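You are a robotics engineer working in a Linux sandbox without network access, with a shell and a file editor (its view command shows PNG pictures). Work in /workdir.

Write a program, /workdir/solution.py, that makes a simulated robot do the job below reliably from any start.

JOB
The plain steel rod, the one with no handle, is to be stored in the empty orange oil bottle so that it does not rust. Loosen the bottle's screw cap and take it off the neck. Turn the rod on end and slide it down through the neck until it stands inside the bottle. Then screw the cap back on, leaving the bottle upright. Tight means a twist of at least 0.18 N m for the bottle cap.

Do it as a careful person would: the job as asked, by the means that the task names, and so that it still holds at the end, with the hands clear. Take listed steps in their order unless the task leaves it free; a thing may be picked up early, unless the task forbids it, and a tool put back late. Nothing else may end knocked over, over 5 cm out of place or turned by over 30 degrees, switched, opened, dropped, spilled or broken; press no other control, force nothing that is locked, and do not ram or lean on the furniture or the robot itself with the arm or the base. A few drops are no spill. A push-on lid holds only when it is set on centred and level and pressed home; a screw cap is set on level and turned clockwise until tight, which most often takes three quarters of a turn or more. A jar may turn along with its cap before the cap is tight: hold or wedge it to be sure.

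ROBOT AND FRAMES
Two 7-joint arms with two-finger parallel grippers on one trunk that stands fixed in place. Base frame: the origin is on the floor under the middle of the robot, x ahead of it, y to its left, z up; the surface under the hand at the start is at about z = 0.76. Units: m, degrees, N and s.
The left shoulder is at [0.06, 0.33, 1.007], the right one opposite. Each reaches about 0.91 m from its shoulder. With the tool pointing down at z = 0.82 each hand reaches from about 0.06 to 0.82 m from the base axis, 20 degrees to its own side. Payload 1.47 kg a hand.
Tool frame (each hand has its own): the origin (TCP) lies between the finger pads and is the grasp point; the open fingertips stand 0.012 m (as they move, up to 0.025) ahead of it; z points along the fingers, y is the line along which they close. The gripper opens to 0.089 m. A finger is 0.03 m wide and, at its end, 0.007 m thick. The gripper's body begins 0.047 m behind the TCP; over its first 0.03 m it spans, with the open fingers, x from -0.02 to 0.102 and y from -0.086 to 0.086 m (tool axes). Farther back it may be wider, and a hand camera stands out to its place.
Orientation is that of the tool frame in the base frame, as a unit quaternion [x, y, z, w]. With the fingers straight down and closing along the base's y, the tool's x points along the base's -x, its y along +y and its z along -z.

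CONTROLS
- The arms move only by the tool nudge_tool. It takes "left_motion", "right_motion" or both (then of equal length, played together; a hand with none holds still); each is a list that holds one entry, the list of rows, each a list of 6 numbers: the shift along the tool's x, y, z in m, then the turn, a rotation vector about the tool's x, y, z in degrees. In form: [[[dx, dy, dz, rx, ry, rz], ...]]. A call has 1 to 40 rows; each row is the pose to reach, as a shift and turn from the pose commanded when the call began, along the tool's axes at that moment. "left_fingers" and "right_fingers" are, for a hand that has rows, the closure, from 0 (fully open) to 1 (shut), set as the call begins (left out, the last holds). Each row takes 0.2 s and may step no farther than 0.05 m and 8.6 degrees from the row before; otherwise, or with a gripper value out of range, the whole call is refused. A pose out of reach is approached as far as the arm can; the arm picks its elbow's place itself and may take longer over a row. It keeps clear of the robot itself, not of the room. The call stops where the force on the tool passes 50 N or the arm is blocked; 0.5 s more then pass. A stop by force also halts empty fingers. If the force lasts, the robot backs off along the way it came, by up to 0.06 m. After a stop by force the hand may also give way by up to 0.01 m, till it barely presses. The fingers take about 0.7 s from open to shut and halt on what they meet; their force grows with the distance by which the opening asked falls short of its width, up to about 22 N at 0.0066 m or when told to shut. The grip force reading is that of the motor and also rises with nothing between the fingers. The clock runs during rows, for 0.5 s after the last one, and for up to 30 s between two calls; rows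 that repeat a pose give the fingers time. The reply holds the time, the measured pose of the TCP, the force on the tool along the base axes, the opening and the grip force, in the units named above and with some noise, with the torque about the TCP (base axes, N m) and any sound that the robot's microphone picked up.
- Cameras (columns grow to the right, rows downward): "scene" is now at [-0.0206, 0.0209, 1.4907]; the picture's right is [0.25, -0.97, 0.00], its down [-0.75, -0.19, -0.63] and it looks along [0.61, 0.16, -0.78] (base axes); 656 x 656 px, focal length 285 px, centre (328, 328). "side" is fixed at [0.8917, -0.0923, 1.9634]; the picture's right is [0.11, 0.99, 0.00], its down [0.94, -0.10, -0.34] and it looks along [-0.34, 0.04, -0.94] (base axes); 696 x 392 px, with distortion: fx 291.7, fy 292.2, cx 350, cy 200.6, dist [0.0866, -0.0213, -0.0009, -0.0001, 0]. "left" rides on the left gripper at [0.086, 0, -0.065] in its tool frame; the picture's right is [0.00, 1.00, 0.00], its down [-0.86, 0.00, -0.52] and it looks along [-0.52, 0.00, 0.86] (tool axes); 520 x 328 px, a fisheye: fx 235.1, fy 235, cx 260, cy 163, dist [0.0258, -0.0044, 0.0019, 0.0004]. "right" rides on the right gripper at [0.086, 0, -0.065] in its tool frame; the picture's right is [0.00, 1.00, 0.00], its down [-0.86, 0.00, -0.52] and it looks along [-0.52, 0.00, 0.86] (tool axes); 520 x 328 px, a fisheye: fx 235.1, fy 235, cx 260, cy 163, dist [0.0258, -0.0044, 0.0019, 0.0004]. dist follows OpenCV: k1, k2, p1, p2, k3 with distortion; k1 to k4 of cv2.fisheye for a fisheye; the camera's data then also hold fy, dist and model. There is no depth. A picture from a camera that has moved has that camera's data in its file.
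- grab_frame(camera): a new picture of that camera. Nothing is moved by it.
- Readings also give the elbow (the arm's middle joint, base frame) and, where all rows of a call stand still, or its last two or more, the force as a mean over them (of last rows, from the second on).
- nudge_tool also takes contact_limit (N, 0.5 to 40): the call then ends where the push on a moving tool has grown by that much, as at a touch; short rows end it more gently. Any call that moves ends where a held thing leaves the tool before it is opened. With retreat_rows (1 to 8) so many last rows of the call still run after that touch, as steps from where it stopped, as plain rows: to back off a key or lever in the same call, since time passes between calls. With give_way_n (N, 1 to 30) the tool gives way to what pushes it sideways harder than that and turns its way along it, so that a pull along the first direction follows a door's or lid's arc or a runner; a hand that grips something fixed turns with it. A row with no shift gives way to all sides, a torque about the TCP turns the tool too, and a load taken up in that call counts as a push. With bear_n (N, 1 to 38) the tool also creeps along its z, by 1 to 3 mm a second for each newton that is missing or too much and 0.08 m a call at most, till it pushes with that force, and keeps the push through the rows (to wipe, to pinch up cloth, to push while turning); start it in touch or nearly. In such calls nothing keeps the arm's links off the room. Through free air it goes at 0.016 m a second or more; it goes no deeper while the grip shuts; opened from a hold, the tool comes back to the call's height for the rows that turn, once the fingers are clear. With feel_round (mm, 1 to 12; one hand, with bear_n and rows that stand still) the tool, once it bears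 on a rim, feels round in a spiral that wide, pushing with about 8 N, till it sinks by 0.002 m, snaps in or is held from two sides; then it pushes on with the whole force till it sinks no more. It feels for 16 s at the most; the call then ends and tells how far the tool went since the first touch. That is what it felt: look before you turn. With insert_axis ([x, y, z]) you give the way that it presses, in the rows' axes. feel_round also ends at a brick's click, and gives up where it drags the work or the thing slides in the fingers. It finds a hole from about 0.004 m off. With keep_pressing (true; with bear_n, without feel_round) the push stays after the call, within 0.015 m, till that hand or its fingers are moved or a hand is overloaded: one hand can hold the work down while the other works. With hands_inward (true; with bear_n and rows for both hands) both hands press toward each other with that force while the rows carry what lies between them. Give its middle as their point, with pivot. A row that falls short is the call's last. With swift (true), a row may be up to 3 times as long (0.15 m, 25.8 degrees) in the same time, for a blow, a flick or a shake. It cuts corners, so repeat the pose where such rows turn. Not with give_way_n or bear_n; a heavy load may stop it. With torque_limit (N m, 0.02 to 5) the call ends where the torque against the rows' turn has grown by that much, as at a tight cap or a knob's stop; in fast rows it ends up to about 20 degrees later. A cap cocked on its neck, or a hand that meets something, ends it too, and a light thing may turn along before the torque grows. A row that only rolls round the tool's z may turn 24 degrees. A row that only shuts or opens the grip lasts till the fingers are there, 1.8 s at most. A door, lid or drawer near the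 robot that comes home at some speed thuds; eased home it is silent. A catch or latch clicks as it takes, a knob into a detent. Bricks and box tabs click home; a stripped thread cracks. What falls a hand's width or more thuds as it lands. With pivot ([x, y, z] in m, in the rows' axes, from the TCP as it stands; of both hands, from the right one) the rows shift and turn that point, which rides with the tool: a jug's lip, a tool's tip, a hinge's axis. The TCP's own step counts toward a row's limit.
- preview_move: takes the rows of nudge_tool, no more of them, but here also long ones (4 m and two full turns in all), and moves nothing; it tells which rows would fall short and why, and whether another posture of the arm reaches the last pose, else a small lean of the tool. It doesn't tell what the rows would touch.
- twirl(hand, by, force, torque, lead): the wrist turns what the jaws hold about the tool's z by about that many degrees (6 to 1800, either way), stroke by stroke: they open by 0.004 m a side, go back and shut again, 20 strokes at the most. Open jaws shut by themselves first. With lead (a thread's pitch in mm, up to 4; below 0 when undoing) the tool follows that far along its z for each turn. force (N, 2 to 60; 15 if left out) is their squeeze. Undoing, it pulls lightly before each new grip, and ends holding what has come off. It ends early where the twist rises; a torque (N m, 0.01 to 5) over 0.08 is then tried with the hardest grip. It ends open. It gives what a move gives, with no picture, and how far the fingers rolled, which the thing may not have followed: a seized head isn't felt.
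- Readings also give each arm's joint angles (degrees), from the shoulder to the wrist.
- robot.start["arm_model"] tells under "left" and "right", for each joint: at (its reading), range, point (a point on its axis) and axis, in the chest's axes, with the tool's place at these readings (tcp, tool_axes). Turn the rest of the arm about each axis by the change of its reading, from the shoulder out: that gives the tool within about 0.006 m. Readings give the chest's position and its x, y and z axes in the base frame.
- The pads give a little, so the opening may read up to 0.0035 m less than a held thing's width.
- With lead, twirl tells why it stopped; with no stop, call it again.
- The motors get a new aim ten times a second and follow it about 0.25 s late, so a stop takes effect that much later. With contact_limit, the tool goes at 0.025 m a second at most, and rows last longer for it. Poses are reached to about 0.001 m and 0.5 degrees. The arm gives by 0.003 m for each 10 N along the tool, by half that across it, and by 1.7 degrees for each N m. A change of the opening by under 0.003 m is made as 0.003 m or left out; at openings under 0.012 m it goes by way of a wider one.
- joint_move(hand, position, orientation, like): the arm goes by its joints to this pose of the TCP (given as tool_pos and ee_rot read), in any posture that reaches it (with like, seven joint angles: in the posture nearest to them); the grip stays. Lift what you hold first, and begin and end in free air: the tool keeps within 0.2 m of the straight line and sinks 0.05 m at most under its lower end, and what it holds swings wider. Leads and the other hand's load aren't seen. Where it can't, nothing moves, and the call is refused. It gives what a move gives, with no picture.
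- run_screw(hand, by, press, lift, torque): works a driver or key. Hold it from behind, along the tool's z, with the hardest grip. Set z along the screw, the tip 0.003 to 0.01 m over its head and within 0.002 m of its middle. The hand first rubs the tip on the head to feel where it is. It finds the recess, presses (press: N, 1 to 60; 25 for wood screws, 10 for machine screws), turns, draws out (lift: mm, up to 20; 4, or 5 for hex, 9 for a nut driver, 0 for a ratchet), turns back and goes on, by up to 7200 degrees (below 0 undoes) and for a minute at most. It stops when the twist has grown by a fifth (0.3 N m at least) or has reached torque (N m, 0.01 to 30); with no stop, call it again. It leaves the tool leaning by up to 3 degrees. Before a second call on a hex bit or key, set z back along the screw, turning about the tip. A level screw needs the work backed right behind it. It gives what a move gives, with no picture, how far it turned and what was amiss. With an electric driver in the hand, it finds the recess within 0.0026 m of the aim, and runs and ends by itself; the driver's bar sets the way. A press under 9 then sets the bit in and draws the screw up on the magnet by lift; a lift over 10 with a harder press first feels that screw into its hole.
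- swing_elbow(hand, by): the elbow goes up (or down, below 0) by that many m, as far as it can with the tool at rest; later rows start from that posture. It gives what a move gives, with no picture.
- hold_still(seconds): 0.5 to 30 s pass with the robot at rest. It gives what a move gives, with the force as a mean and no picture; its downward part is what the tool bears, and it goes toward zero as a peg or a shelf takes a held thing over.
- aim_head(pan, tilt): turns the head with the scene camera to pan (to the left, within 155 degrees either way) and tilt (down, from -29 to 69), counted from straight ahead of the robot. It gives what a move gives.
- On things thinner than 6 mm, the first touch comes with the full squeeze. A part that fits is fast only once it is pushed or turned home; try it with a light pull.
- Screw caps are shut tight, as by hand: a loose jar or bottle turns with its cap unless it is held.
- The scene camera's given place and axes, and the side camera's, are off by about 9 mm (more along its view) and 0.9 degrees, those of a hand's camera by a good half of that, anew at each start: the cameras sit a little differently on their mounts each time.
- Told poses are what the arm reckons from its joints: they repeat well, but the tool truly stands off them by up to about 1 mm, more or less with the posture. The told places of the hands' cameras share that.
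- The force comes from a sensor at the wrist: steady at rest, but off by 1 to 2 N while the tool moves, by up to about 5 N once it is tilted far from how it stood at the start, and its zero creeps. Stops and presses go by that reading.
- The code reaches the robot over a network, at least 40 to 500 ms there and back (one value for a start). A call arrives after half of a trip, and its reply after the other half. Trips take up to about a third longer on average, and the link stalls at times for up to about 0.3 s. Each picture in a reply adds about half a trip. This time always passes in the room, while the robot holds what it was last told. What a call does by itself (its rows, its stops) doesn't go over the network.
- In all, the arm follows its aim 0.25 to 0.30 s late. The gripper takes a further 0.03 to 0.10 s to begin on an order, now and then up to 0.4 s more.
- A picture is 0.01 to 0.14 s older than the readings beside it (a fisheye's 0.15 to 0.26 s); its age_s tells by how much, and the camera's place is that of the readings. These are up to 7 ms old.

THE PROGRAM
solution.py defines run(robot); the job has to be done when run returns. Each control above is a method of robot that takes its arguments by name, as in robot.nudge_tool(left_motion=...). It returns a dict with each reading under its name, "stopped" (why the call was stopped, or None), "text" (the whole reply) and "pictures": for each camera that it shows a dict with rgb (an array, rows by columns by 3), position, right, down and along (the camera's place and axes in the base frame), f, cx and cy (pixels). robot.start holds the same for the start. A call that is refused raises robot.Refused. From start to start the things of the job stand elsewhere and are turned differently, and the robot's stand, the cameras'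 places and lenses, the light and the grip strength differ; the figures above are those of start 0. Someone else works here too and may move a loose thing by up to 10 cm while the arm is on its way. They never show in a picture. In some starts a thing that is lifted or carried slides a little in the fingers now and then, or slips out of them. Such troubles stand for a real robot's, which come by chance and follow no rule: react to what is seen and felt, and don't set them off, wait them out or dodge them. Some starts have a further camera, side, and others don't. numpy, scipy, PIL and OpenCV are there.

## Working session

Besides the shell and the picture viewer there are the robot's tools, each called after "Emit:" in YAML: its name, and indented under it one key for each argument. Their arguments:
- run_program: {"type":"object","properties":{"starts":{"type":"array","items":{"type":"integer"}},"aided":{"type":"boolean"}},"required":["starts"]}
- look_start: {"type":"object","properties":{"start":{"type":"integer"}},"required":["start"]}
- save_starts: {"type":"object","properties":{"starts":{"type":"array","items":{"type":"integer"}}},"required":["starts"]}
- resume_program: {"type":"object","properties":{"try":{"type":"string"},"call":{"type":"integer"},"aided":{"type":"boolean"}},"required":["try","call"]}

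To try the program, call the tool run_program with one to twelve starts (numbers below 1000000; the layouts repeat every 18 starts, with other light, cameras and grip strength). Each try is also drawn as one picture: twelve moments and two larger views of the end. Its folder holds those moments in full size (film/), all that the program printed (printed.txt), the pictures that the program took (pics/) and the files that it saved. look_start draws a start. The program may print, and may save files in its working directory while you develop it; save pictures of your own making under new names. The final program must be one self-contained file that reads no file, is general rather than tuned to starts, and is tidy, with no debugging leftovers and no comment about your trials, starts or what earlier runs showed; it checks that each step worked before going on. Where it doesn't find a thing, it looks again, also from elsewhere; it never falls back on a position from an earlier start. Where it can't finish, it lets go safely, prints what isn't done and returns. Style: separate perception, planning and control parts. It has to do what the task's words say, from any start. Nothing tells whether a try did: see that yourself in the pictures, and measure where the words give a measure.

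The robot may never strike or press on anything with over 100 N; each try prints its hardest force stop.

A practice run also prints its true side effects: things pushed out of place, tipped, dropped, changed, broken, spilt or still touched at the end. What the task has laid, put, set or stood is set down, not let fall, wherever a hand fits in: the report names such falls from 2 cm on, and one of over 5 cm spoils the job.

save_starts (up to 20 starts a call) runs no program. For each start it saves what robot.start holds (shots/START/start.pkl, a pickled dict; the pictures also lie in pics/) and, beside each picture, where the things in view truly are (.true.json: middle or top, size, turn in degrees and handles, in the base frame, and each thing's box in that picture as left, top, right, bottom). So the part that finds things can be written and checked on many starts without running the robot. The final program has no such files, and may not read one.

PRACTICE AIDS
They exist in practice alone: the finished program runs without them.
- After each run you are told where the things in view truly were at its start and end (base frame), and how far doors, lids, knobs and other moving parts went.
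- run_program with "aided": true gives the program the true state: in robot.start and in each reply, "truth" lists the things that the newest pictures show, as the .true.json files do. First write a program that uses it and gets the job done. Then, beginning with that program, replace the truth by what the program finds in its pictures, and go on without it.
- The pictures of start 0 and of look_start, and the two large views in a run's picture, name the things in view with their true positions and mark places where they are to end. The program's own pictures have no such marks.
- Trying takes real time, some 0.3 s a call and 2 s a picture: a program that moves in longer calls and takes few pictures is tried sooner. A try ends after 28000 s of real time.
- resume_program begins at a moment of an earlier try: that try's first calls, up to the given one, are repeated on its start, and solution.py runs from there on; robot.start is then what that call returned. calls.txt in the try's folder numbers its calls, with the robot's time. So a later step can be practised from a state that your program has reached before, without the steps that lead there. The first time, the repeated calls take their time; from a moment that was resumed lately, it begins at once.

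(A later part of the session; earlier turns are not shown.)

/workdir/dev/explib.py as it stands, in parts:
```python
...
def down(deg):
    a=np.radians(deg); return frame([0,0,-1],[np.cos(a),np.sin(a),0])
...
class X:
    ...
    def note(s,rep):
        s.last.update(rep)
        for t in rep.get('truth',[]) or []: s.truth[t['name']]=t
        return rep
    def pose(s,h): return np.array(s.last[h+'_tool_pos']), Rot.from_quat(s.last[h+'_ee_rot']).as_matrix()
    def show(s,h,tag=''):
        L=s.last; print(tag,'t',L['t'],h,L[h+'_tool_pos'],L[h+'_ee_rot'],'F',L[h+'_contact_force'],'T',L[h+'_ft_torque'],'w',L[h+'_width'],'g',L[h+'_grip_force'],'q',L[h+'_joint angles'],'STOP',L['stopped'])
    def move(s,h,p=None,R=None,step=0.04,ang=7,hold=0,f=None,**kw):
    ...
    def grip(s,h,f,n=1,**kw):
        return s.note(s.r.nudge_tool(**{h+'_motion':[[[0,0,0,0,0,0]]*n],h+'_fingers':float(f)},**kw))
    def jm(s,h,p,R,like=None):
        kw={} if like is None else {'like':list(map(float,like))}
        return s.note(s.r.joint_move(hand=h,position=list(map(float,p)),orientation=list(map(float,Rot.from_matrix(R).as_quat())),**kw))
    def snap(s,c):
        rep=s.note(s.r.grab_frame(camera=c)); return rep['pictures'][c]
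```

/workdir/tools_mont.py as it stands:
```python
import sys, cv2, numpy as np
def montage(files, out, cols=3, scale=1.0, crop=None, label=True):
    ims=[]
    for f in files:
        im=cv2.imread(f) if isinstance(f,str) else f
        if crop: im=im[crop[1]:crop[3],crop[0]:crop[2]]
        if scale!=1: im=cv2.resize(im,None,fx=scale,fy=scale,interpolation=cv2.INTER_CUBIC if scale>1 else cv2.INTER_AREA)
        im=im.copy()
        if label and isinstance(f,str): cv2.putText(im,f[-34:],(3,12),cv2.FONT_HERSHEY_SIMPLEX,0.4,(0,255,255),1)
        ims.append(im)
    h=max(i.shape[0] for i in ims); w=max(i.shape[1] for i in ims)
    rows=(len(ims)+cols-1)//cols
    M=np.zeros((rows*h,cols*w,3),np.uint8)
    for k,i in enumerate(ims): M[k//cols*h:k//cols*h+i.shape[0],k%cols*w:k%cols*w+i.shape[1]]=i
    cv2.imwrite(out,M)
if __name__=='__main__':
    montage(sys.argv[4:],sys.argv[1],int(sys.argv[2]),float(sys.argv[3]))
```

View /workdir/v/a.png

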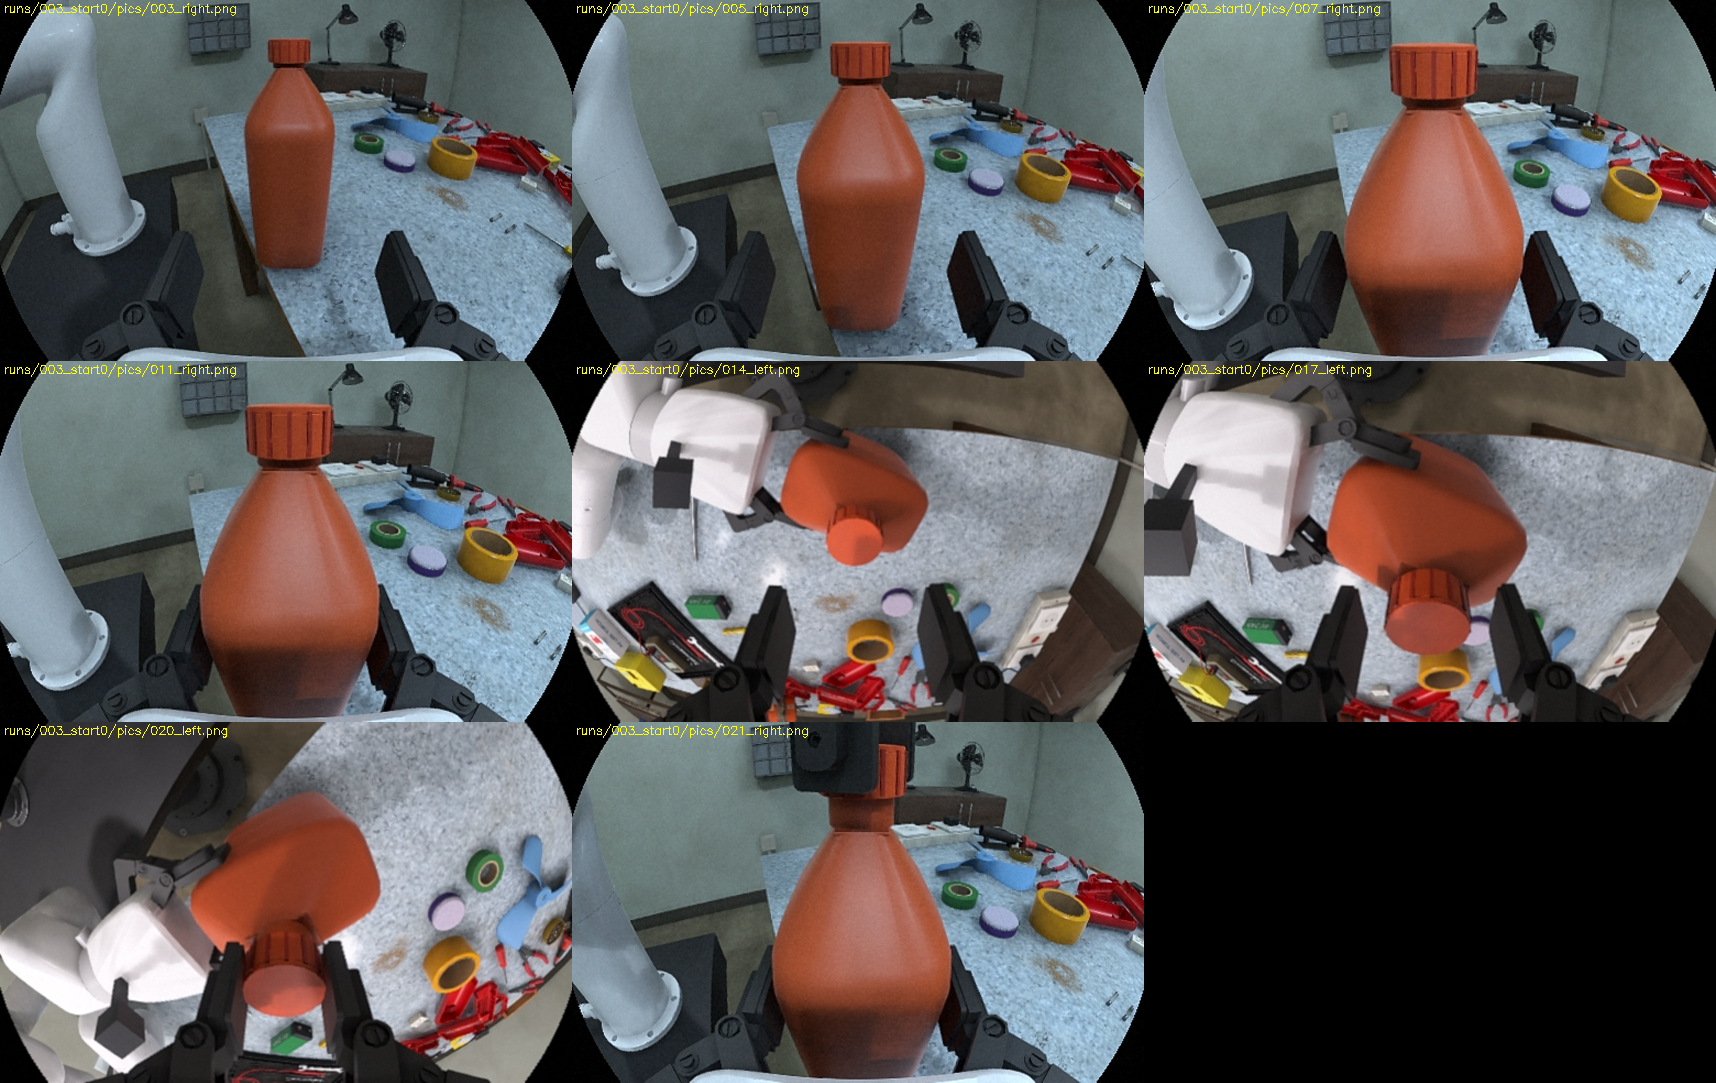

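View /workdir/runs/003_start0/film.png

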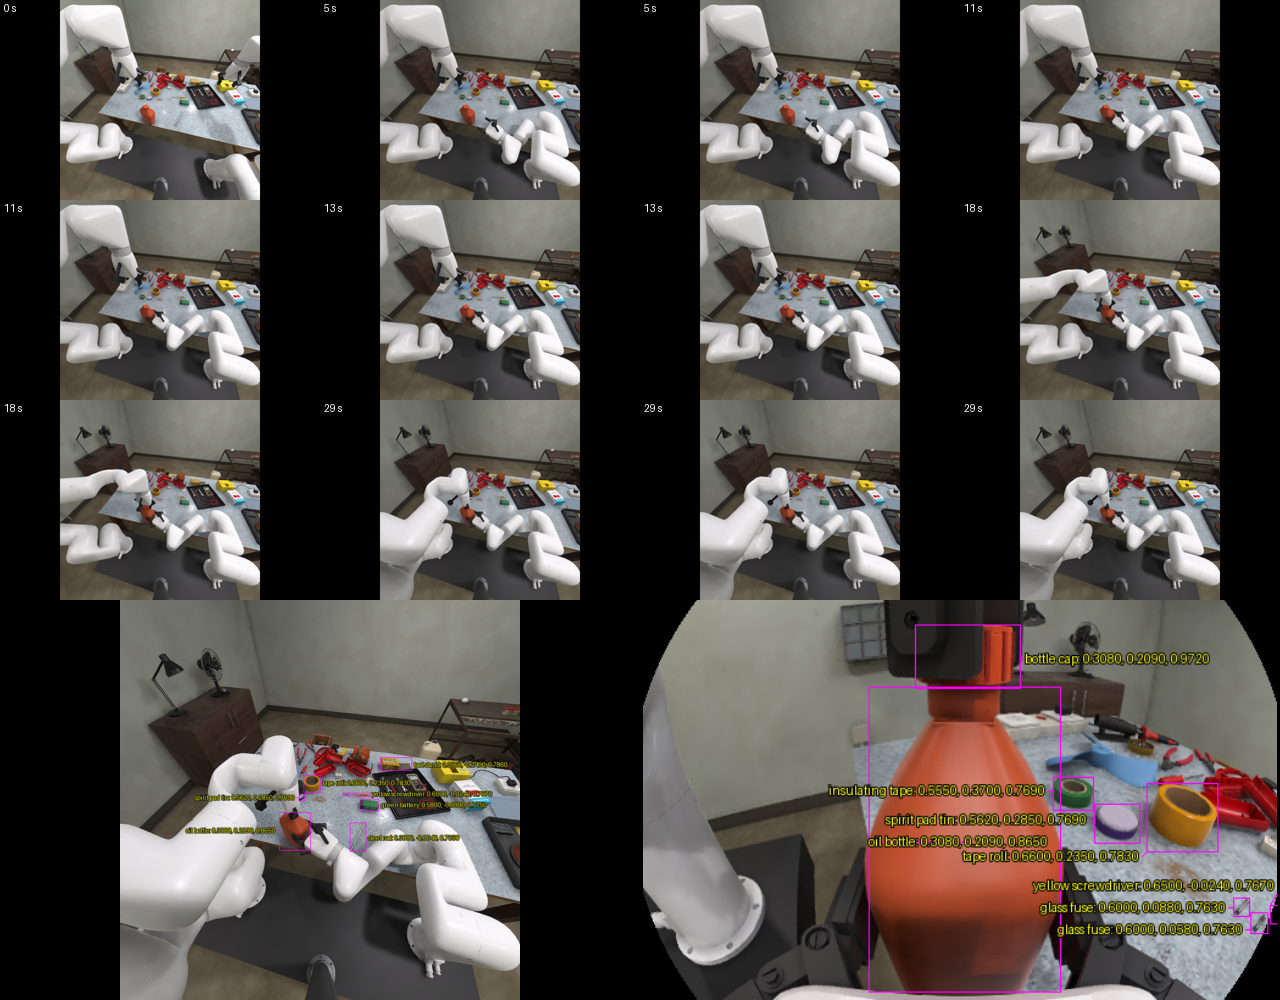

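```bash
cd /workdir && cat > dev/e3.py <<'E'
def run(robot):
    x=X(robot)
    p,R=x.pose('left'); Z=np.array([0,0,1.])
    x.move('left',p+Z*0.016); x.snap('left'); x.snap('right')
    x.move('left',p+Z*0.04); x.snap('left'); x.snap('right')
    x.move('left',p+Z*0.08); x.snap('left');x.snap('right')
    x.move('left',p+Z*0.016)
    x.move('left',p-Z*0.012,step=0.002,contact_limit=4); x.show('left','touch'); x.snap('right'); print(x.truth['bottle cap'])
    print([l for l in x.last['text'].split('\n') if 'allow' in l])
    for k in range(10):
        r=x.note(robot.nudge_tool(left_motion=[[[0,0,0,0,0,6*(i+1)] for i in range(5)]],bear_n=5,torque_limit=0.25)); x.show('left','turn'); x.show('right')
        x.snap('right'); print(x.truth['bottle cap'], r['text'].split('\n')[-1])
        if r['stopped']: break
E
cat dev/explib.py dev/e3.py > solution.py
```

```text
(no output)
```

Emit:
resume_program:
  try: "runs/003_start0"
  call: 17
  aided: true

```text
start 0: the program ran to its end; ended at 56 s after 32 calls; force stops 0; side effects: bottle orange is still touched; bottle orange/cap is still touched; picture: runs/004_start0/film.png
truly, at the start (base frame, m): oil bottle middle [0.308, 0.209, 0.865], turned -113.0 degrees; steel rod middle [0.388, -0.064, 0.765], turned -17.0 degrees; bottle orange top [0.308, 0.209, 0.764], turned -113.0 degrees; tool stand middle [0.956, -0.249, 0.786], turned 90.0 degrees; bottle cap middle [0.308, 0.209, 0.964], turned -113.0 degrees; black meter lead middle [0.649, -0.316, 0.773]; red meter lead middle [0.67, -0.385, 0.773]; hob lid middle [0.742, -0.314, 0.77], turned 113.0 degrees; black probe middle [0.757, -0.247, 0.771], turned 24.0 degrees; red probe middle [0.757, -0.22, 0.771], turned 24.0 degrees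; green battery middle [0.58, -0.099, 0.775], turned 95.0 degrees; multimeter middle [0.802, -0.352, 0.783], turned -72.0 degrees; small spanner middle [0.788, -0.279, 0.767], turned -155.0 degrees; large spanner middle [0.764, -0.19, 0.769], turned -158.0 degrees; carton flap middle [0.753, -0.611, 0.829], turned to -0.0 degrees (shut 0.0, open 150.0); yellow screwdriver middle [0.65, -0.024, 0.767], turned 102.0 degrees
truly, at the end (base frame, m): oil bottle middle [0.308, 0.209, 0.865], turned -114.0 degrees; steel rod middle [0.388, -0.064, 0.765], turned -17.0 degrees; tool stand middle [0.956, -0.249, 0.786], turned 90.0 degrees; bottle cap middle [0.309, 0.209, 0.964], turned -125.0 degrees; spirit pad tin middle [0.562, 0.285, 0.769], turned 90.0 degrees; glass fuse middle [0.6, 0.088, 0.763], turned 175.0 degrees; insulating tape middle [0.555, 0.37, 0.769], turned 90.0 degrees; glass fuse middle [0.6, 0.058, 0.763], turned 175.0 degrees; tape roll middle [0.66, 0.235, 0.783], turned 90.0 degrees; green battery middle [0.58, -0.099, 0.775], turned 95.0 degrees; yellow screwdriver middle [0.65, -0.024, 0.767], turned 102.0 degrees
truly, parts that move: carton flap turns from 0 (shut) to 150 (open) degrees: -0 at the start, -0 to -0 on the way, -0 at the end
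0.2926, 0.172, 0.8849] [0.59, 0.39, 0.59, -0.39] F [0.9, 1.3, -0.2] T [0.06, -0.03, -0.07] w 0.0735 g 21.8 q [-3.0, 102.1, 69.9, 141.1, -24.0, -73.9, -87.0] STOP None
{'name': 'bottle cap', 'centre': [0.308, 0.209, 0.966], 'size': [0.035, 0.035, 0.02], 'yaw': -5.0, 'tilt': 0, 'foot_top_z': [0.956, 0.976]} head pan, tilt: [14.4, 51.1]
turn t 49.6 left [0.3076, 0.2085, 0.9828] [0.767, -0.642, 0.001, 0.0] F [-1.7, -1.2, 5.2] T [0.01, 0.12, 0.03] w 0.0335 g 20.9 q [31.7, -40.6, -4.5, 148.9, -3.1, 71.6, -50.7] STOP None
 t 49.6 right [0.2928, 0.1719, 0.8849] [0.59, 0.39, 0.59, -0.39] F [1.3, 1.0, 0.1] T [-0.03, 0.04, -0.05] w 0.0735 g 22.1 q [-3.0, 102.0, 69.9, 141.1, -23.9, -73.9, -87.0] STOP None
{'name': 'bottle cap', 'centre': [0.308, 0.209, 0.965], 'size': [0.035, 0.035, 0.02], 'yaw': -35.0, 'tilt': 0, 'foot_top_z': [0.955, 0.975]} head pan, tilt: [14.4, 51.1]
turn t 51.8 left [0.3075, 0.2082, 0.9826] [-0.574, 0.819, 0.001, 0.002] F [-1.4, -0.1, 3.7] T [-0.07, 0.13, 0.03] w 0.0335 g 20.2 q [38.8, -41.0, -10.1, 148.7, -7.2, 72.1, -76.5] STOP None
 t 51.8 right [0.2929, 0.1718, 0.8849] [0.59, 0.389, 0.59, -0.39] F [1.9, 1.3, 0.1] T [0.01, 0.05, -0.09] w 0.0735 g 22.0 q [-3.0, 102.1, 69.9, 141.1, -24.0, -73.9, -86.9] STOP None
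{'name': 'bottle cap', 'centre': [0.308, 0.209, 0.965], 'size': [0.035, 0.035, 0.02], 'yaw': -65.0, 'tilt': 0, 'foot_top_z': [0.955, 0.975]} head pan, tilt: [14.4, 51.1]
turn t 53.7 left [0.3069, 0.2084, 0.9821] [-0.344, 0.939, 0.001, 0.002] F [-0.9, -0.5, 3.6] T [-0.05, 0.05, 0.04] w 0.0335 g 20.2 q [46.0, -42.4, -15.8, 148.8, -11.3, 72.7, -102.3] STOP None
 t 53.7 right [0.2927, 0.1718, 0.8848] [0.59, 0.39, 0.59, -0.39] F [0.9, 0.9, -0.1] T [0.04, -0.02, -0.12] w 0.0735 g 21.3 q [-3.0, 102.1, 69.9, 141.1, -24.0, -73.9, -87.0] STOP None
{'name': 'bottle cap', 'centre': [0.308, 0.209, 0.965], 'size': [0.035, 0.035, 0.02], 'yaw': -95.0, 'tilt': 0, 'foot_top_z': [0.955, 0.975]} head pan, tilt: [14.4, 51.1]
turn t 55.6 left [0.3073, 0.2083, 0.9818] [-0.089, 0.996, 0.0, 0.002] F [-2.0, 1.5, 4.2] T [-0.03, 0.07, 0.18] w 0.0335 g 20.6 q [53.2, -43.9, -21.5, 148.5, -15.5, 73.8, -128.1] STOP None
 t 55.6 right [0.2929, 0.1717, 0.8849] [0.591, 0.387, 0.59, -0.389] F [1.6, -0.6, 0.0] T [0.1, 0.09, -0.2] w 0.0735 g 21.7 q [-2.8, 102.2, 70.0, 141.0, -23.9, -74.3, -87.0] STOP None
{'name': 'bottle cap', 'centre': [0.309, 0.209, 0.964], 'size': [0.035, 0.035, 0.02], 'yaw': -125.0, 'tilt': 0, 'foot_top_z': [0.954, 0.974]} head pan, tilt: [14.4, 51.1]
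```

```bash
cd /workdir && R=runs/004_start0; P=$R/pics; sed -E 's/ q \[[^]]*\]//; s/.name.: .bottle cap., //; s/.size[^]]*\], //; s/head pan.*//' $R/printed.txt | cut -c1-190 | head -16;  python3 tools_mont.py v/a.png 3 1.1 $(ls $P/*_left.png | sort | tail -3) $(ls $P/*_right.png | sort | tail -14 | head -4) $(ls $P/*_right.png | sort | tail -10|head -1) $(ls $P/*_right.png | sort | tail -1) 
```

```text
touch t 36.3 left [0.3074, 0.2088, 0.9977] [0.422, 0.907, 0.002, -0.001] F [0.0, 0.3, -0.2] T [-0.05, 0.03, 0.0] w 0.0341 g 20.8 STOP stopped in row 7 (left hand): the force on the tool chan
{'centre': [0.308, 0.208, 0.98], 'yaw': 174.0, 'tilt': 0, 'foot_top_z': [0.97, 0.99]}
[]
turn t 38.2 left [0.3074, 0.2091, 0.991] [0.642, 0.767, 0.004, 0.0] F [0.0, 0.3, -0.2] T [-0.04, 0.0, 0.0] w 0.0341 g 20.8 STOP None
 t 38.2 right [0.2925, 0.1718, 0.885] [0.59, 0.39, 0.59, -0.39] F [0.4, 0.8, 0.3] T [-0.05, 0.0, 0.0] w 0.0735 g 21.8 STOP None
{'centre': [0.308, 0.209, 0.973], 'yaw': 145.0, 'tilt': 0, 'foot_top_z': [0.963, 0.983]} 
turn t 40.2 left [0.3076, 0.2092, 0.9844] [0.819, 0.574, 0.002, -0.002] F [-1.4, 1.6, 4.0] T [-0.01, 0.06, 0.03] w 0.0341 g 20.1 STOP None
 t 40.2 right [0.2927, 0.1714, 0.8848] [0.59, 0.389, 0.59, -0.39] F [1.0, -0.6, 0.1] T [0.05, 0.01, -0.05] w 0.0735 g 21.8 STOP None
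{'centre': [0.308, 0.209, 0.967], 'yaw': 115.0, 'tilt': 0, 'foot_top_z': [0.957, 0.977]} 
turn t 42.1 left [0.3076, 0.2091, 0.9841] [0.94, 0.342, 0.002, -0.001] F [-0.9, 2.6, 5.5] T [0.01, 0.07, 0.04] w 0.0341 g 20.2 STOP None
 t 42.1 right [0.2926, 0.1715, 0.8848] [0.59, 0.39, 0.59, -0.39] F [1.3, -0.4, -0.1] T [0.05, 0.07, -0.14] w 0.0735 g 21.7 STOP None
{'centre': [0.308, 0.209, 0.967], 'yaw': 85.0, 'tilt': 0, 'foot_top_z': [0.957, 0.977]} 
turn t 44.0 left [0.3074, 0.2086, 0.984] [0.996, 0.087, 0.003, 0.001] F [-0.3, 0.4, 4.6] T [-0.1, 0.03, 0.02] w 0.0341 g 20.4 STOP None
 t 44.0 right [0.2923, 0.1716, 0.8849] [0.59, 0.39, 0.59, -0.39] F [0.9, -0.1, -0.2] T [0.04, -0.03, -0.1] w 0.0735 g 21.8 STOP None
{'centre': [0.308, 0.209, 0.966], 'yaw': 55.0, 'tilt': 0, 'foot_top_z': [0.956, 0.976]} 
turn t 45.9 left [0.3074, 0.2085, 0.9837] [0.985, -0.174, 0.004, 0.0] F [0.0, 0.9, 3.1] T [-0.12, 0.02, 0.04] w 0.0335 g 20.4 STOP None
```

View /workdir/v/a.png

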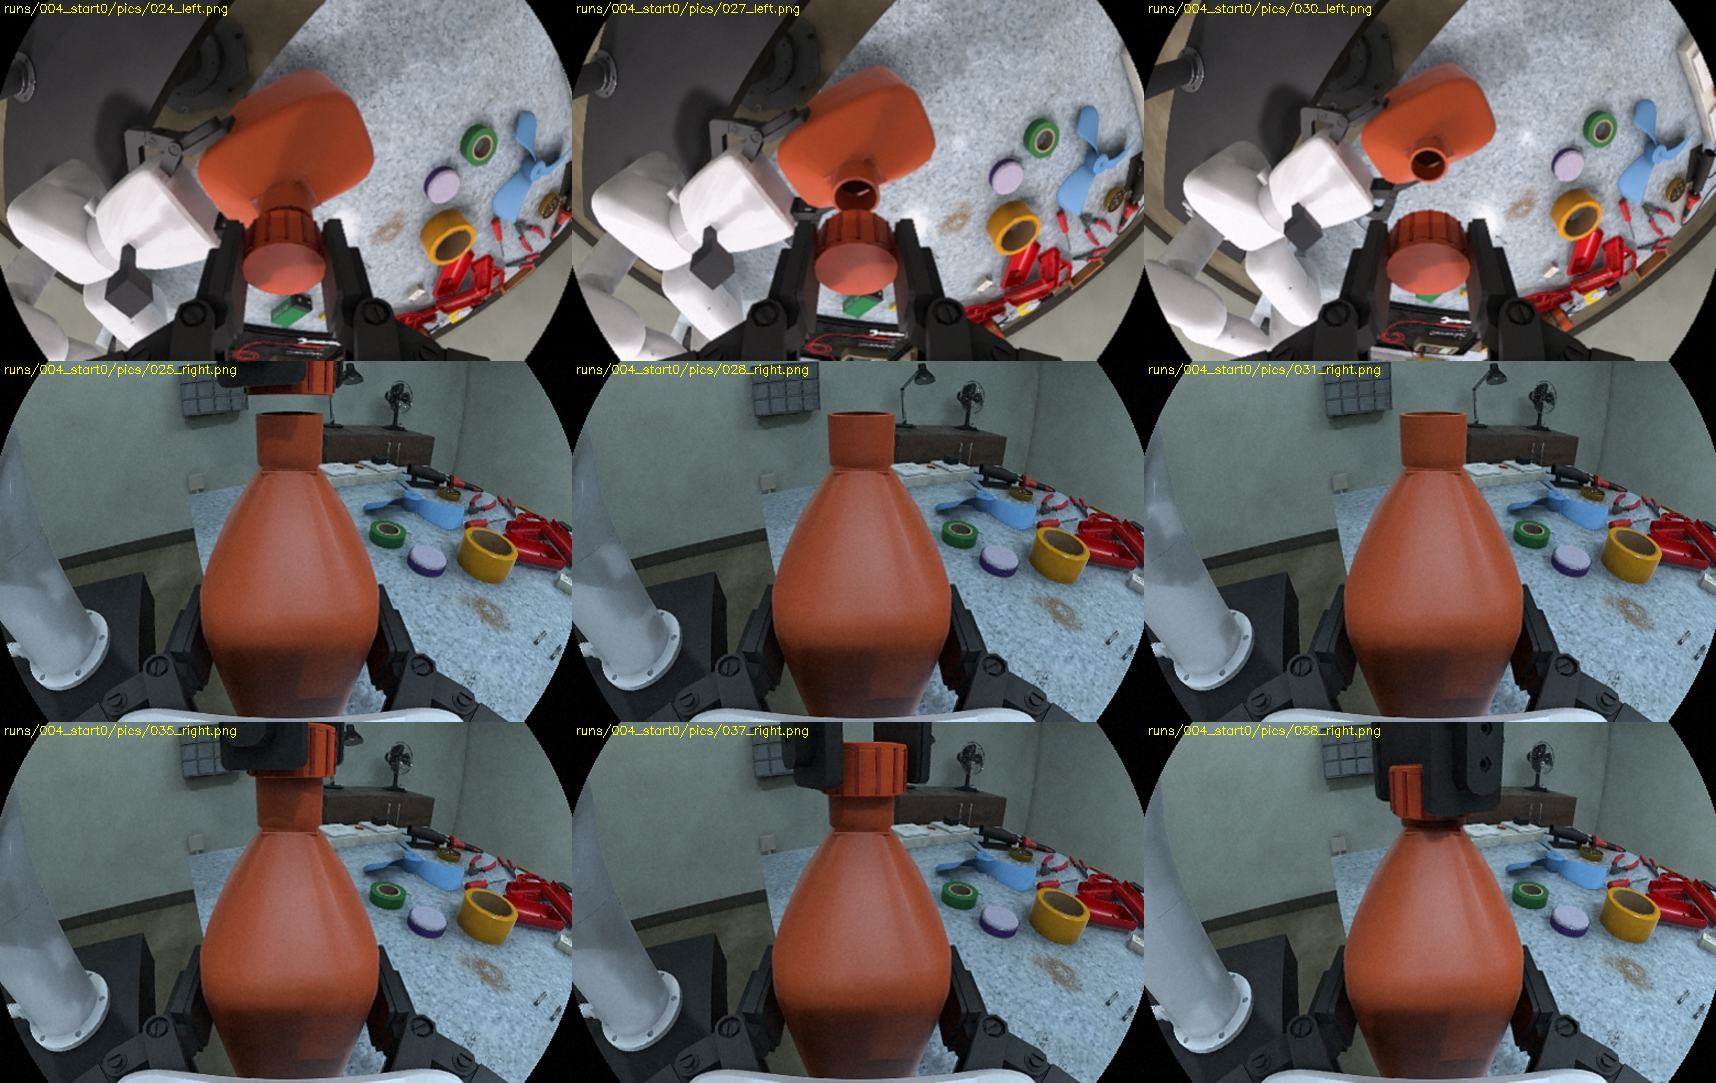

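```bash
cd /workdir
cat > dev/e4.py <<'E'
def run(robot):
    x=X(robot)
    for k in range(8):
        r=x.note(robot.nudge_tool(left_motion=[[[0,0,0,0,0,2*(i+1)] for i in range(2)]+[[0,0,0,0,0,4]]*3])); print(x.last['left_ft_torque'],x.last['right_ft_torque'],x.last['left_ee_rot'])
        x.snap('right'); print(x.truth['bottle cap']['yaw'],x.truth['oil bottle']['yaw'], r['text'].split('\n')[-1])
        if r['stopped'] or x.last['left_ft_torque'][2]>0.6: break
    x.grip('left',0.3); p,R=x.pose('left'); x.move('left',p+[0,0,0.08]); x.move('left',p+[0,0.2,0.12])
    x.grip('right',0); p,R=x.pose('right'); x.move('right',p-R[:,2]*0.12); 
    rod=x.truth['steel rod']; c=np.array(rod['centre']); a=np.radians(rod['yaw']); u=np.array([np.cos(a),np.sin(a),0]); Z=np.array([0,0,1.])
    e=c-u*0.0865   # thick end, near the robot
    R=down(180+rod['yaw'])
    g=e+u*0.0; g[2]=0.7865
    x.move('right',p-x.pose('right')[1][:,2]*0.12+Z*0.15)
    x.jm('right',g+Z*0.2,R,like=[94.2, -41.8, -93.9, 146.3, -60.5, 49.7, -132.2]); x.show('right'); x.snap('right')
    x.move('right',g+Z*0.05,f=0.65); x.snap('right')
    x.move('right',g,contact_limit=4); x.snap('right'); x.show('right')
    x.grip('right',1); x.show('right'); x.snap('right')
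    x.move('right',g+Z*0.05,step=0.01,hold=4); x.show('right'); x.snap('right'); print(x.truth['steel rod'])
    x.note(robot.hold_still(seconds=3)); x.show('right'); x.snap('right'); print(x.truth['steel rod'])
E
cat dev/explib.py dev/e4.py > solution.py; tail -1 runs/004_start0/calls.txt
```

```text
49 55.7 s grab_frame
```

Emit:
resume_program:
  try: "runs/004_start0"
  call: 49
  aided: true

```text
start 0: the program ran to its end; ended at 97 s after 34 calls; force stops 0; side effects: rod is still touched; picture: runs/005_start0/film.png
truly, at the start (base frame, m): oil bottle middle [0.308, 0.209, 0.865], turned -113.0 degrees; steel rod middle [0.388, -0.064, 0.765], turned -17.0 degrees; bottle orange top [0.308, 0.209, 0.764], turned -113.0 degrees; tool stand middle [0.956, -0.249, 0.786], turned 90.0 degrees; bottle cap middle [0.308, 0.209, 0.964], turned -113.0 degrees; black meter lead middle [0.649, -0.316, 0.773]; red meter lead middle [0.67, -0.385, 0.773]; hob lid middle [0.742, -0.314, 0.77], turned 113.0 degrees; black probe middle [0.757, -0.247, 0.771], turned 24.0 degrees; red probe middle [0.757, -0.22, 0.771], turned 24.0 degrees; green battery middle [0.58, -0.099, 0.775], turned 95.0 degrees; multimeter middle [0.802, -0.352, 0.783], turned -72.0 degrees; small spanner middle [0.788, -0.279, 0.767], turned -155.0 degrees; large spanner middle [0.764, -0.19, 0.769], turned -158.0 degrees; carton flap middle [0.753, -0.611, 0.829], turned to -0.0 degrees (shut 0.0, open 150.0); yellow screwdriver middle [0.65, -0.024, 0.767], turned 102.0 degrees
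truly, at the end (base frame, m): oil bottle middle [0.296, 0.247, 0.865], turned -119.0 degrees; steel rod middle [0.388, -0.064, 0.815], turned -17.0 degrees; tool stand middle [0.956, -0.249, 0.786], turned 90.0 degrees; bottle cap middle [0.295, 0.247, 0.964], turned -146.0 degrees; green battery middle [0.58, -0.099, 0.775], turned 95.0 degrees; glass fuse middle [0.6, 0.088, 0.763], turned 175.0 degrees; yellow screwdriver middle [0.65, -0.024, 0.767], turned 102.0 degrees; insulating tape middle [0.555, 0.37, 0.769], turned 90.0 degrees; spirit pad tin middle [0.562, 0.285, 0.769], turned 90.0 degrees; black meter lead middle [0.649, -0.316, 0.773]
truly, parts that move: carton flap turns from 0 (shut) to 150 (open) degrees: -0 at the start, -0 to -0 on the way, -0 at the end
[-0.05, 0.05, 0.23] [0.04, 0.04, -0.19] [-0.057, 0.998, 0.0, 0.002]
-129.0 -114.0 head pan, tilt: [14.4, 51.1]
[-0.05, 0.06, 0.28] [0.04, 0.06, -0.28] [-0.023, 1.0, 0.0, 0.002]
-133.0 -114.0 head pan, tilt: [14.4, 51.1]
[-0.08, 0.05, 0.32] [0.06, 0.04, -0.31] [0.014, 1.0, 0.001, 0.001]
-136.0 -114.0 head pan, tilt: [14.4, 51.1]
[-0.02, 0.07, 0.31] [0.06, 0.05, -0.3] [0.046, 0.999, 0.0, 0.001]
-140.0 -114.0 head pan, tilt: [14.4, 51.1]
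[-0.05, 0.04, 0.39] [0.05, -0.01, -0.37] [0.08, 0.997, 0.0, 0.001]
-141.0 -114.0 head pan, tilt: [14.4, 51.1]
[-0.01, 0.02, 0.34] [0.04, -0.05, -0.28] [0.117, 0.993, 0.0, 0.003]
-141.0 -114.0 head pan, tilt: [14.4, 51.1]
[-0.03, 0.02, 0.27] [0.08, -0.06, -0.21] [0.15, 0.989, 0.002, 0.002]
-141.0 -114.0 head pan, tilt: [14.4, 51.1]
[-0.11, 0.04, 0.23] [-0.02, 0.11, -0.23] [0.185, 0.983, 0.001, 0.002]
-141.0 -114.0 head pan, tilt: [14.4, 51.1]
 t 83.8 right [0.3048, -0.0388, 0.9862] [0.148, 0.989, 0.0, 0.002] F [-0.1, 0.0, 0.1] T [0.0, -0.01, 0.0] w 0.0887 g 0.1 q [98.0, -24.9, -42.0, 131.4, -17.8, 68.6, -97.5] STOP None
 t 88.5 right [0.3052, -0.0382, 0.7859] [0.149, 0.989, -0.001, 0.0] F [0.3, -0.4, -0.3] T [0.04, 0.03, 0.0] w 0.0307 g 0.0 q [105.0, 6.9, -53.6, 147.0, 11.2, 29.5, -121.1] STOP None
 t 89.7 right [0.3053, -0.0381, 0.786] [0.149, 0.989, -0.001, 0.0] F [0.1, 0.0, 0.1] T [0.0, 0.03, -0.01] w 0.0099 g 21.8 q [104.9, 6.9, -53.5, 147.0, 11.2, 29.4, -121.1] STOP None
 t 92.6 right [0.3054, -0.0385, 0.8369] [0.149, 0.989, -0.001, 0.0] F [0.2, -0.2, -0.5] T [0.04, 0.05, 0.0] w 0.0099 g 22.1 q [103.9, -7.1, -54.5, 145.4, -9.2, 39.2, -106.1] STOP None
{'name': 'steel rod', 'centre': [0.388, -0.064, 0.815], 'size': [0.173, 0.01, 0.01], 'yaw': -17.0, 'tilt': 1, 'foot_top_z': [0.809, 0.821]}
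 t 96.4 right [0.3054, -0.0385, 0.8369] [0.149, 0.989, -0.001, 0.0] F [0.2, -0.3, -0.6] T [0.04, 0.06, 0.0] w 0.0099 g 21.4 q [103.9, -7.1, -54.5, 145.4, -9.2, 39.2, -106.1] STOP None
{'name': 'steel rod', 'centre': [0.388, -0.064, 0.815], 'size': [0.173, 0.01, 0.01], 'yaw': -17.0, 'tilt': 1, 'foot_top_z': [0.809, 0.821]}
```

```bash
cd /workdir && R=runs/005_start0; P=$R/pics; tail -20 $R/calls.txt | tr '\n' ';'; ls $R/film; python3 tools_mont.py v/a.png 3 0.9 $(ls $P/*_right.png | sort | tail -6) ; python3 tools_mont.py v/b.png 4 0.6 $(ls $R/film/* | tail -9)
```

```text
64 70.8 s nudge_tool;65 70.9 s grab_frame;66 72.3 s nudge_tool;67 73.5 s nudge_tool;68 75.4 s nudge_tool;69 76.5 s nudge_tool;70 77.9 s nudge_tool;71 79.6 s nudge_tool;72 83.8 s joint_move;73 83.9 s grab_frame;74 85.5 s nudge_tool;75 85.7 s grab_frame;76 88.5 s nudge_tool;77 88.6 s grab_frame;78 89.7 s nudge_tool;79 89.9 s grab_frame;80 92.6 s nudge_tool;81 92.7 s grab_frame;82 96.4 s hold_still;83 96.6 s grab_frame;00_29s.png
01_34s.png
02_40s.png
03_46s.png
04_52s.png
05_57s.png
06_69s.png
07_75s.png
08_84s.png
09_90s.png
10_96s.png
11_97s.png
```

View /workdir/v/a.png

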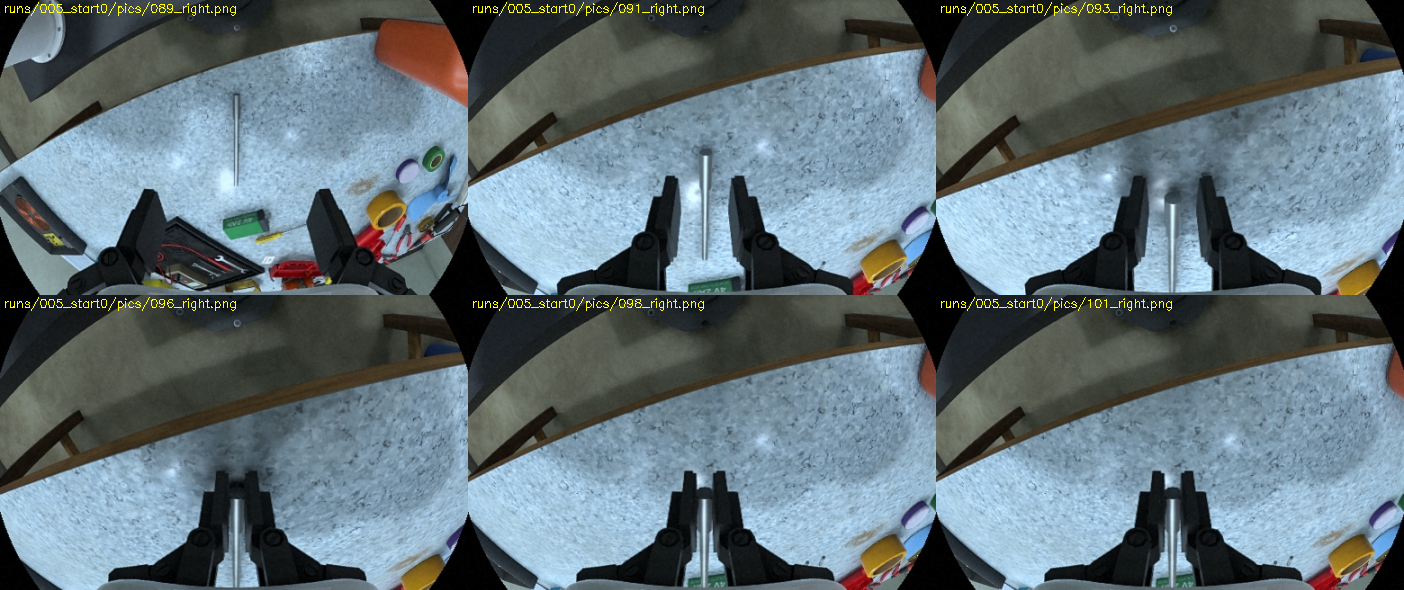

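View /workdir/v/b.png

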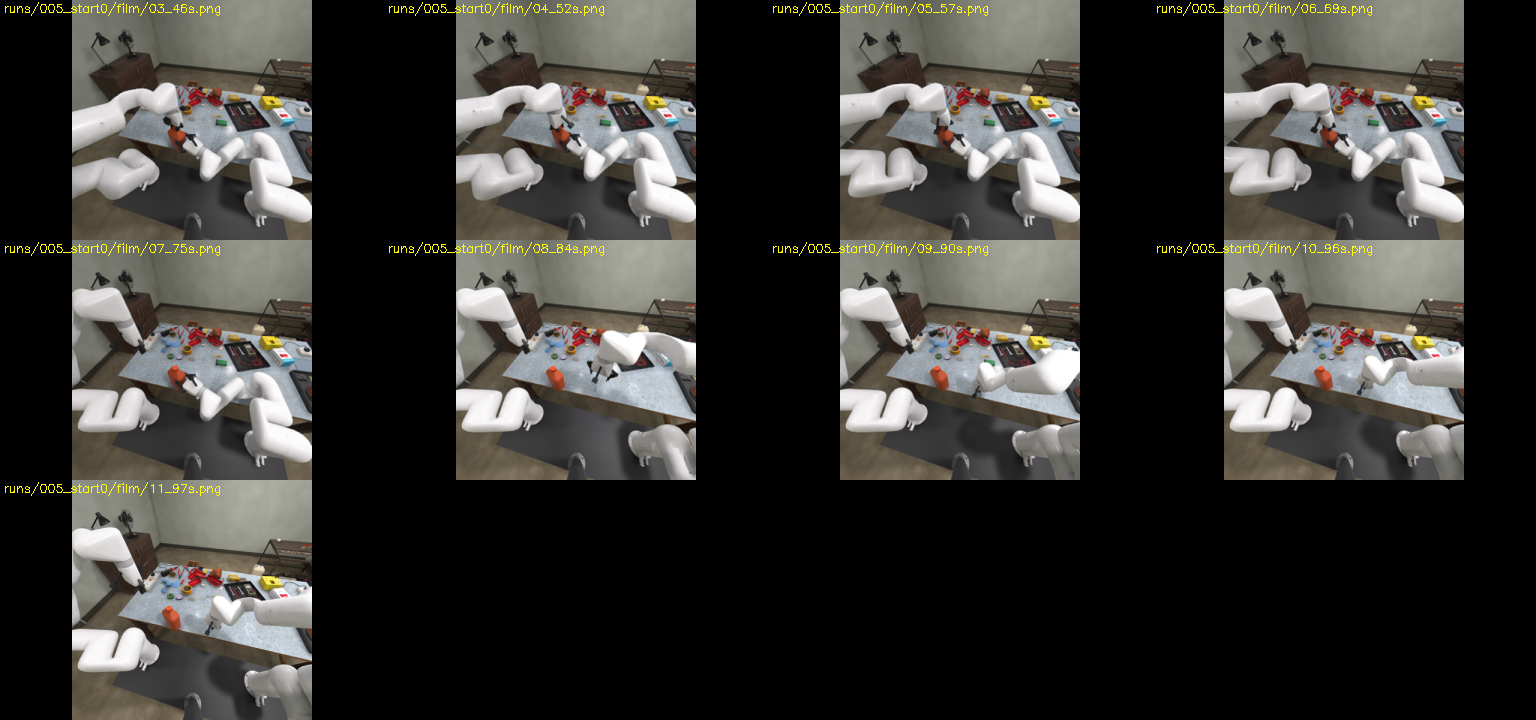

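```bash
cd /workdir && cat > dev/e5.py <<'E'
def run(robot):
    x=X(robot); Z=np.array([0,0,1.])
    def b(tag): x.snap('scene'); print(tag,x.truth['oil bottle']['centre'],x.truth['oil bottle']['yaw'],x.truth['oil bottle']['tilt']); x.show('right')
    b('held')
    x.grip('right',0); b('open'); p,R=x.pose('right'); x.move('right',p-R[:,2]*0.12); b('back')
    x.move('right',p-x.pose('right')[1][:,2]*0.12+Z*0.15); b('up')
    x.jm('right',[0.3048, -0.0388, 0.9862],down(163),like=[94.2, -41.8, -93.9, 146.3, -60.5, 49.7, -132.2]); b('jm')
E
cat dev/explib.py dev/e5.py > solution.py
cat > dev/kin.py <<'E'
import numpy as np, pickle
from scipy.spatial.transform import Rotation as Rot
class Arm:
    def __init__(s,start,h):
        m=start['arm_model'][h]; c=np.array(start['chest position']); A=np.array(start['chest axes']).T
        s.at=np.radians(m['at']); s.lim=np.radians(m['range'])
        s.pt=np.array(m['point'])@A.T+c; ax=np.array(m['axis'])@A.T; s.ax=ax/np.linalg.norm(ax,axis=1)[:,None]
        s.tcp=A@np.array(m['tcp'])+c; s.R=A@np.array(m['tool_axes']).T
        s.K=[np.array([[0,-a[2],a[1]],[a[2],0,-a[0]],[-a[1],a[0],0]]) for a in s.ax]
    def fk(s,q):
        R=np.eye(3); t=np.zeros(3); P=[];A=[]
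        for i in range(7):
            P.append(R@s.pt[i]+t); A.append(R@s.ax[i]); d=q[i]-s.at[i]; K=s.K[i]
            Ri=np.eye(3)+np.sin(d)*K+(1-np.cos(d))*K@K
            t=R@(s.pt[i]-Ri@s.pt[i])+t; R=R@Ri
        return R@s.tcp+t,R@s.R,np.array(P),np.array(A)
    def step(s,q,p,R,n=20):
        for _ in range(n):
            p0,R0,P,A=s.fk(q); e=np.r_[p-p0,Rot.from_matrix(R@R0.T).as_rotvec()]
            if np.abs(e).max()<1e-5: break
            J=np.vstack([np.cross(A,p0-P).T,A.T]); dq=J.T@np.linalg.solve(J@J.T+1e-5*np.eye(6),e)
            q=np.clip(q+dq*min(1,0.3/np.abs(dq).max()),s.lim[:,0],s.lim[:,1])
        return q,np.abs(e).max()
    def path(s,q,p,R,n=12):
        p0,R0,_,_=s.fk(q); rv=Rot.from_matrix(R0.T@R).as_rotvec()
        for k in np.linspace(0,1,n+1)[1:]: q,e=s.step(q,p0+(p-p0)*k,R0@Rot.from_rotvec(rv*k).as_matrix())
        return q
if __name__=='__main__':
    np.set_printoptions(precision=1,suppress=True)
    st=pickle.load(open('shots/0/start.pkl','rb')); L=Arm(st,'left'); Rr=Arm(st,'right')
    def chk(a,q0,q1):
        p,R,P,_=a.fk(np.radians(q1)); print(np.round(p*1000),np.round(P[3]*1000),'pred',np.degrees(a.path(np.radians(q0),p,R)),'real',q1)
    chk(L,[31.7,-40.6,-4.5,148.9,-3.1,71.6,-50.7],[38.8,-41.0,-10.1,148.7,-7.2,72.1,-76.5])
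    chk(L,st['left_joint angles'],[55.7,-44.3,-23.7,148.3,-16.9,74.3,-137.0])
    chk(Rr,[-14.3,99.4,56.8,162.2,-34.4,-83.9,-89.3],[-3.1,102.1,69.9,141.1,-24.0,-73.7,-87.0])
    chk(Rr,[98.0,-24.9,-42.0,131.4,-17.8,68.6,-97.5],[105.0,6.9,-53.6,147.0,11.2,29.5,-121.1])
    chk(Rr,st['right_joint angles'],[92.1,-43.2,-90.6,146.3,-58.9,51.3,-133.0])
E
python3 dev/kin.py
```

```text
[307. 209. 982.] [ -54.  433. 1262.] pred [ 39.  -41.  -10.3 148.7  -7.3  72.1 -76.4] real [38.8, -41.0, -10.1, 148.7, -7.2, 72.1, -76.5]
[308. 209. 981.] [ -18.  483. 1250.] pred [  56.6  -44.6  -24.4  148.3  -17.4   74.5 -136.4] real [55.7, -44.3, -23.7, 148.3, -16.9, 74.3, -137.0]
[293. 172. 885.] [ 345. -296.  928.] pred [ -3.2 102.3  70.  141.1 -24.  -73.6 -87.2] real [-3.1, 102.1, 69.9, 141.1, -24.0, -73.7, -87.0]
[305. -38. 786.] [  84. -255. 1294.] pred [ 105.9    7.1  -54.4  147.    11.6   29.5 -121.4] real [105.0, 6.9, -53.6, 147.0, 11.2, 29.5, -121.1]
[ 421. -295.  797.] [ 120. -529. 1220.] pred [  92.1  -43.6  -90.6  146.3  -59.2   51.6 -132.8] real [92.1, -43.2, -90.6, 146.3, -58.9, 51.3, -133.0]
```

Emit:
resume_program:
  try: "runs/005_start0"
  call: 68
  aided: true

```text
start 0: the program ran to its end; ended at 85 s after 9 calls; force stops 0; side effects: none; picture: runs/006_start0/film.png
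truly, at the start (base frame, m): oil bottle middle [0.308, 0.209, 0.865], turned -113.0 degrees; steel rod middle [0.388, -0.064, 0.765], turned -17.0 degrees; bottle orange top [0.308, 0.209, 0.764], turned -113.0 degrees; tool stand middle [0.956, -0.249, 0.786], turned 90.0 degrees; bottle cap middle [0.308, 0.209, 0.964], turned -113.0 degrees; black meter lead middle [0.649, -0.316, 0.773]; red meter lead middle [0.67, -0.385, 0.773]; hob lid middle [0.742, -0.314, 0.77], turned 113.0 degrees; black probe middle [0.757, -0.247, 0.771], turned 24.0 degrees; red probe middle [0.757, -0.22, 0.771], turned 24.0 degrees; green battery middle [0.58, -0.099, 0.775], turned 95.0 degrees; multimeter middle [0.802, -0.352, 0.783], turned -72.0 degrees; small spanner middle [0.788, -0.279, 0.767], turned -155.0 degrees; large spanner middle [0.764, -0.19, 0.769], turned -158.0 degrees; carton flap middle [0.753, -0.611, 0.829], turned to -0.0 degrees (shut 0.0, open 150.0); yellow screwdriver middle [0.65, -0.024, 0.767], turned 102.0 degrees
truly, at the end (base frame, m): oil bottle middle [0.288, 0.182, 0.865], turned -84.0 degrees; steel rod middle [0.388, -0.064, 0.765], turned -17.0 degrees; tool stand middle [0.956, -0.249, 0.786], turned 90.0 degrees; bottle cap middle [0.288, 0.182, 0.964], turned -111.0 degrees; green battery middle [0.58, -0.099, 0.775], turned 95.0 degrees; glass fuse middle [0.6, 0.088, 0.763], turned 175.0 degrees; insulating tape middle [0.555, 0.37, 0.769], turned 90.0 degrees; yellow screwdriver middle [0.65, -0.024, 0.767], turned 102.0 degrees; spirit pad tin middle [0.562, 0.285, 0.769], turned 90.0 degrees
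truly, parts that move: carton flap turns from 0 (shut) to 150 (open) degrees: -0 at the start, -0 to -0 on the way, -0 at the end
held [0.308, 0.209, 0.865] -113.0 0
 t 75.4 right [0.2926, 0.1719, 0.8848] [0.59, 0.39, 0.59, -0.39] F [0.6, 0.9, -0.1] T [0.0, 0.0, 0.03] w 0.0735 g 21.5 q [-3.1, 101.9, 69.9, 141.2, -23.9, -73.8, -86.9] STOP None
open [0.308, 0.209, 0.865] -113.0 0
 t 76.7 right [0.2926, 0.172, 0.8848] [0.589, 0.39, 0.59, -0.39] F [0.6, 0.5, 0.0] T [0.02, -0.01, 0.06] w 0.0887 g 0.1 q [-3.1, 101.9, 69.9, 141.2, -23.9, -73.8, -86.9] STOP None
back [0.308, 0.209, 0.865] -113.0 0
 t 78.2 right [0.2456, 0.0611, 0.8856] [0.59, 0.39, 0.589, -0.39] F [0.8, 1.0, -0.3] T [0.04, -0.01, 0.05] w 0.0887 g 0.0 q [-14.5, 98.9, 57.0, 162.5, -34.0, -83.9, -89.1] STOP None
up [0.308, 0.209, 0.865] -113.0 0
 t 80.1 right [0.2455, 0.0618, 0.9848] [0.59, 0.391, 0.589, -0.391] F [0.3, 0.9, -0.1] T [0.02, -0.01, -0.01] w 0.0887 g 0.1 q [-9.8, 68.3, 76.7, 168.2, -8.1, -90.5, -65.9] STOP None
jm [0.288, 0.182, 0.865] -84.0 0
 t 85.1 right [0.305, -0.0388, 0.9864] [0.148, 0.989, 0.001, -0.001] F [-0.2, -0.1, 0.2] T [0.02, -0.02, 0.0] w 0.0887 g 0.1 q [97.8, -24.9, -42.0, 131.4, -17.5, 68.5, -97.9] STOP None
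```

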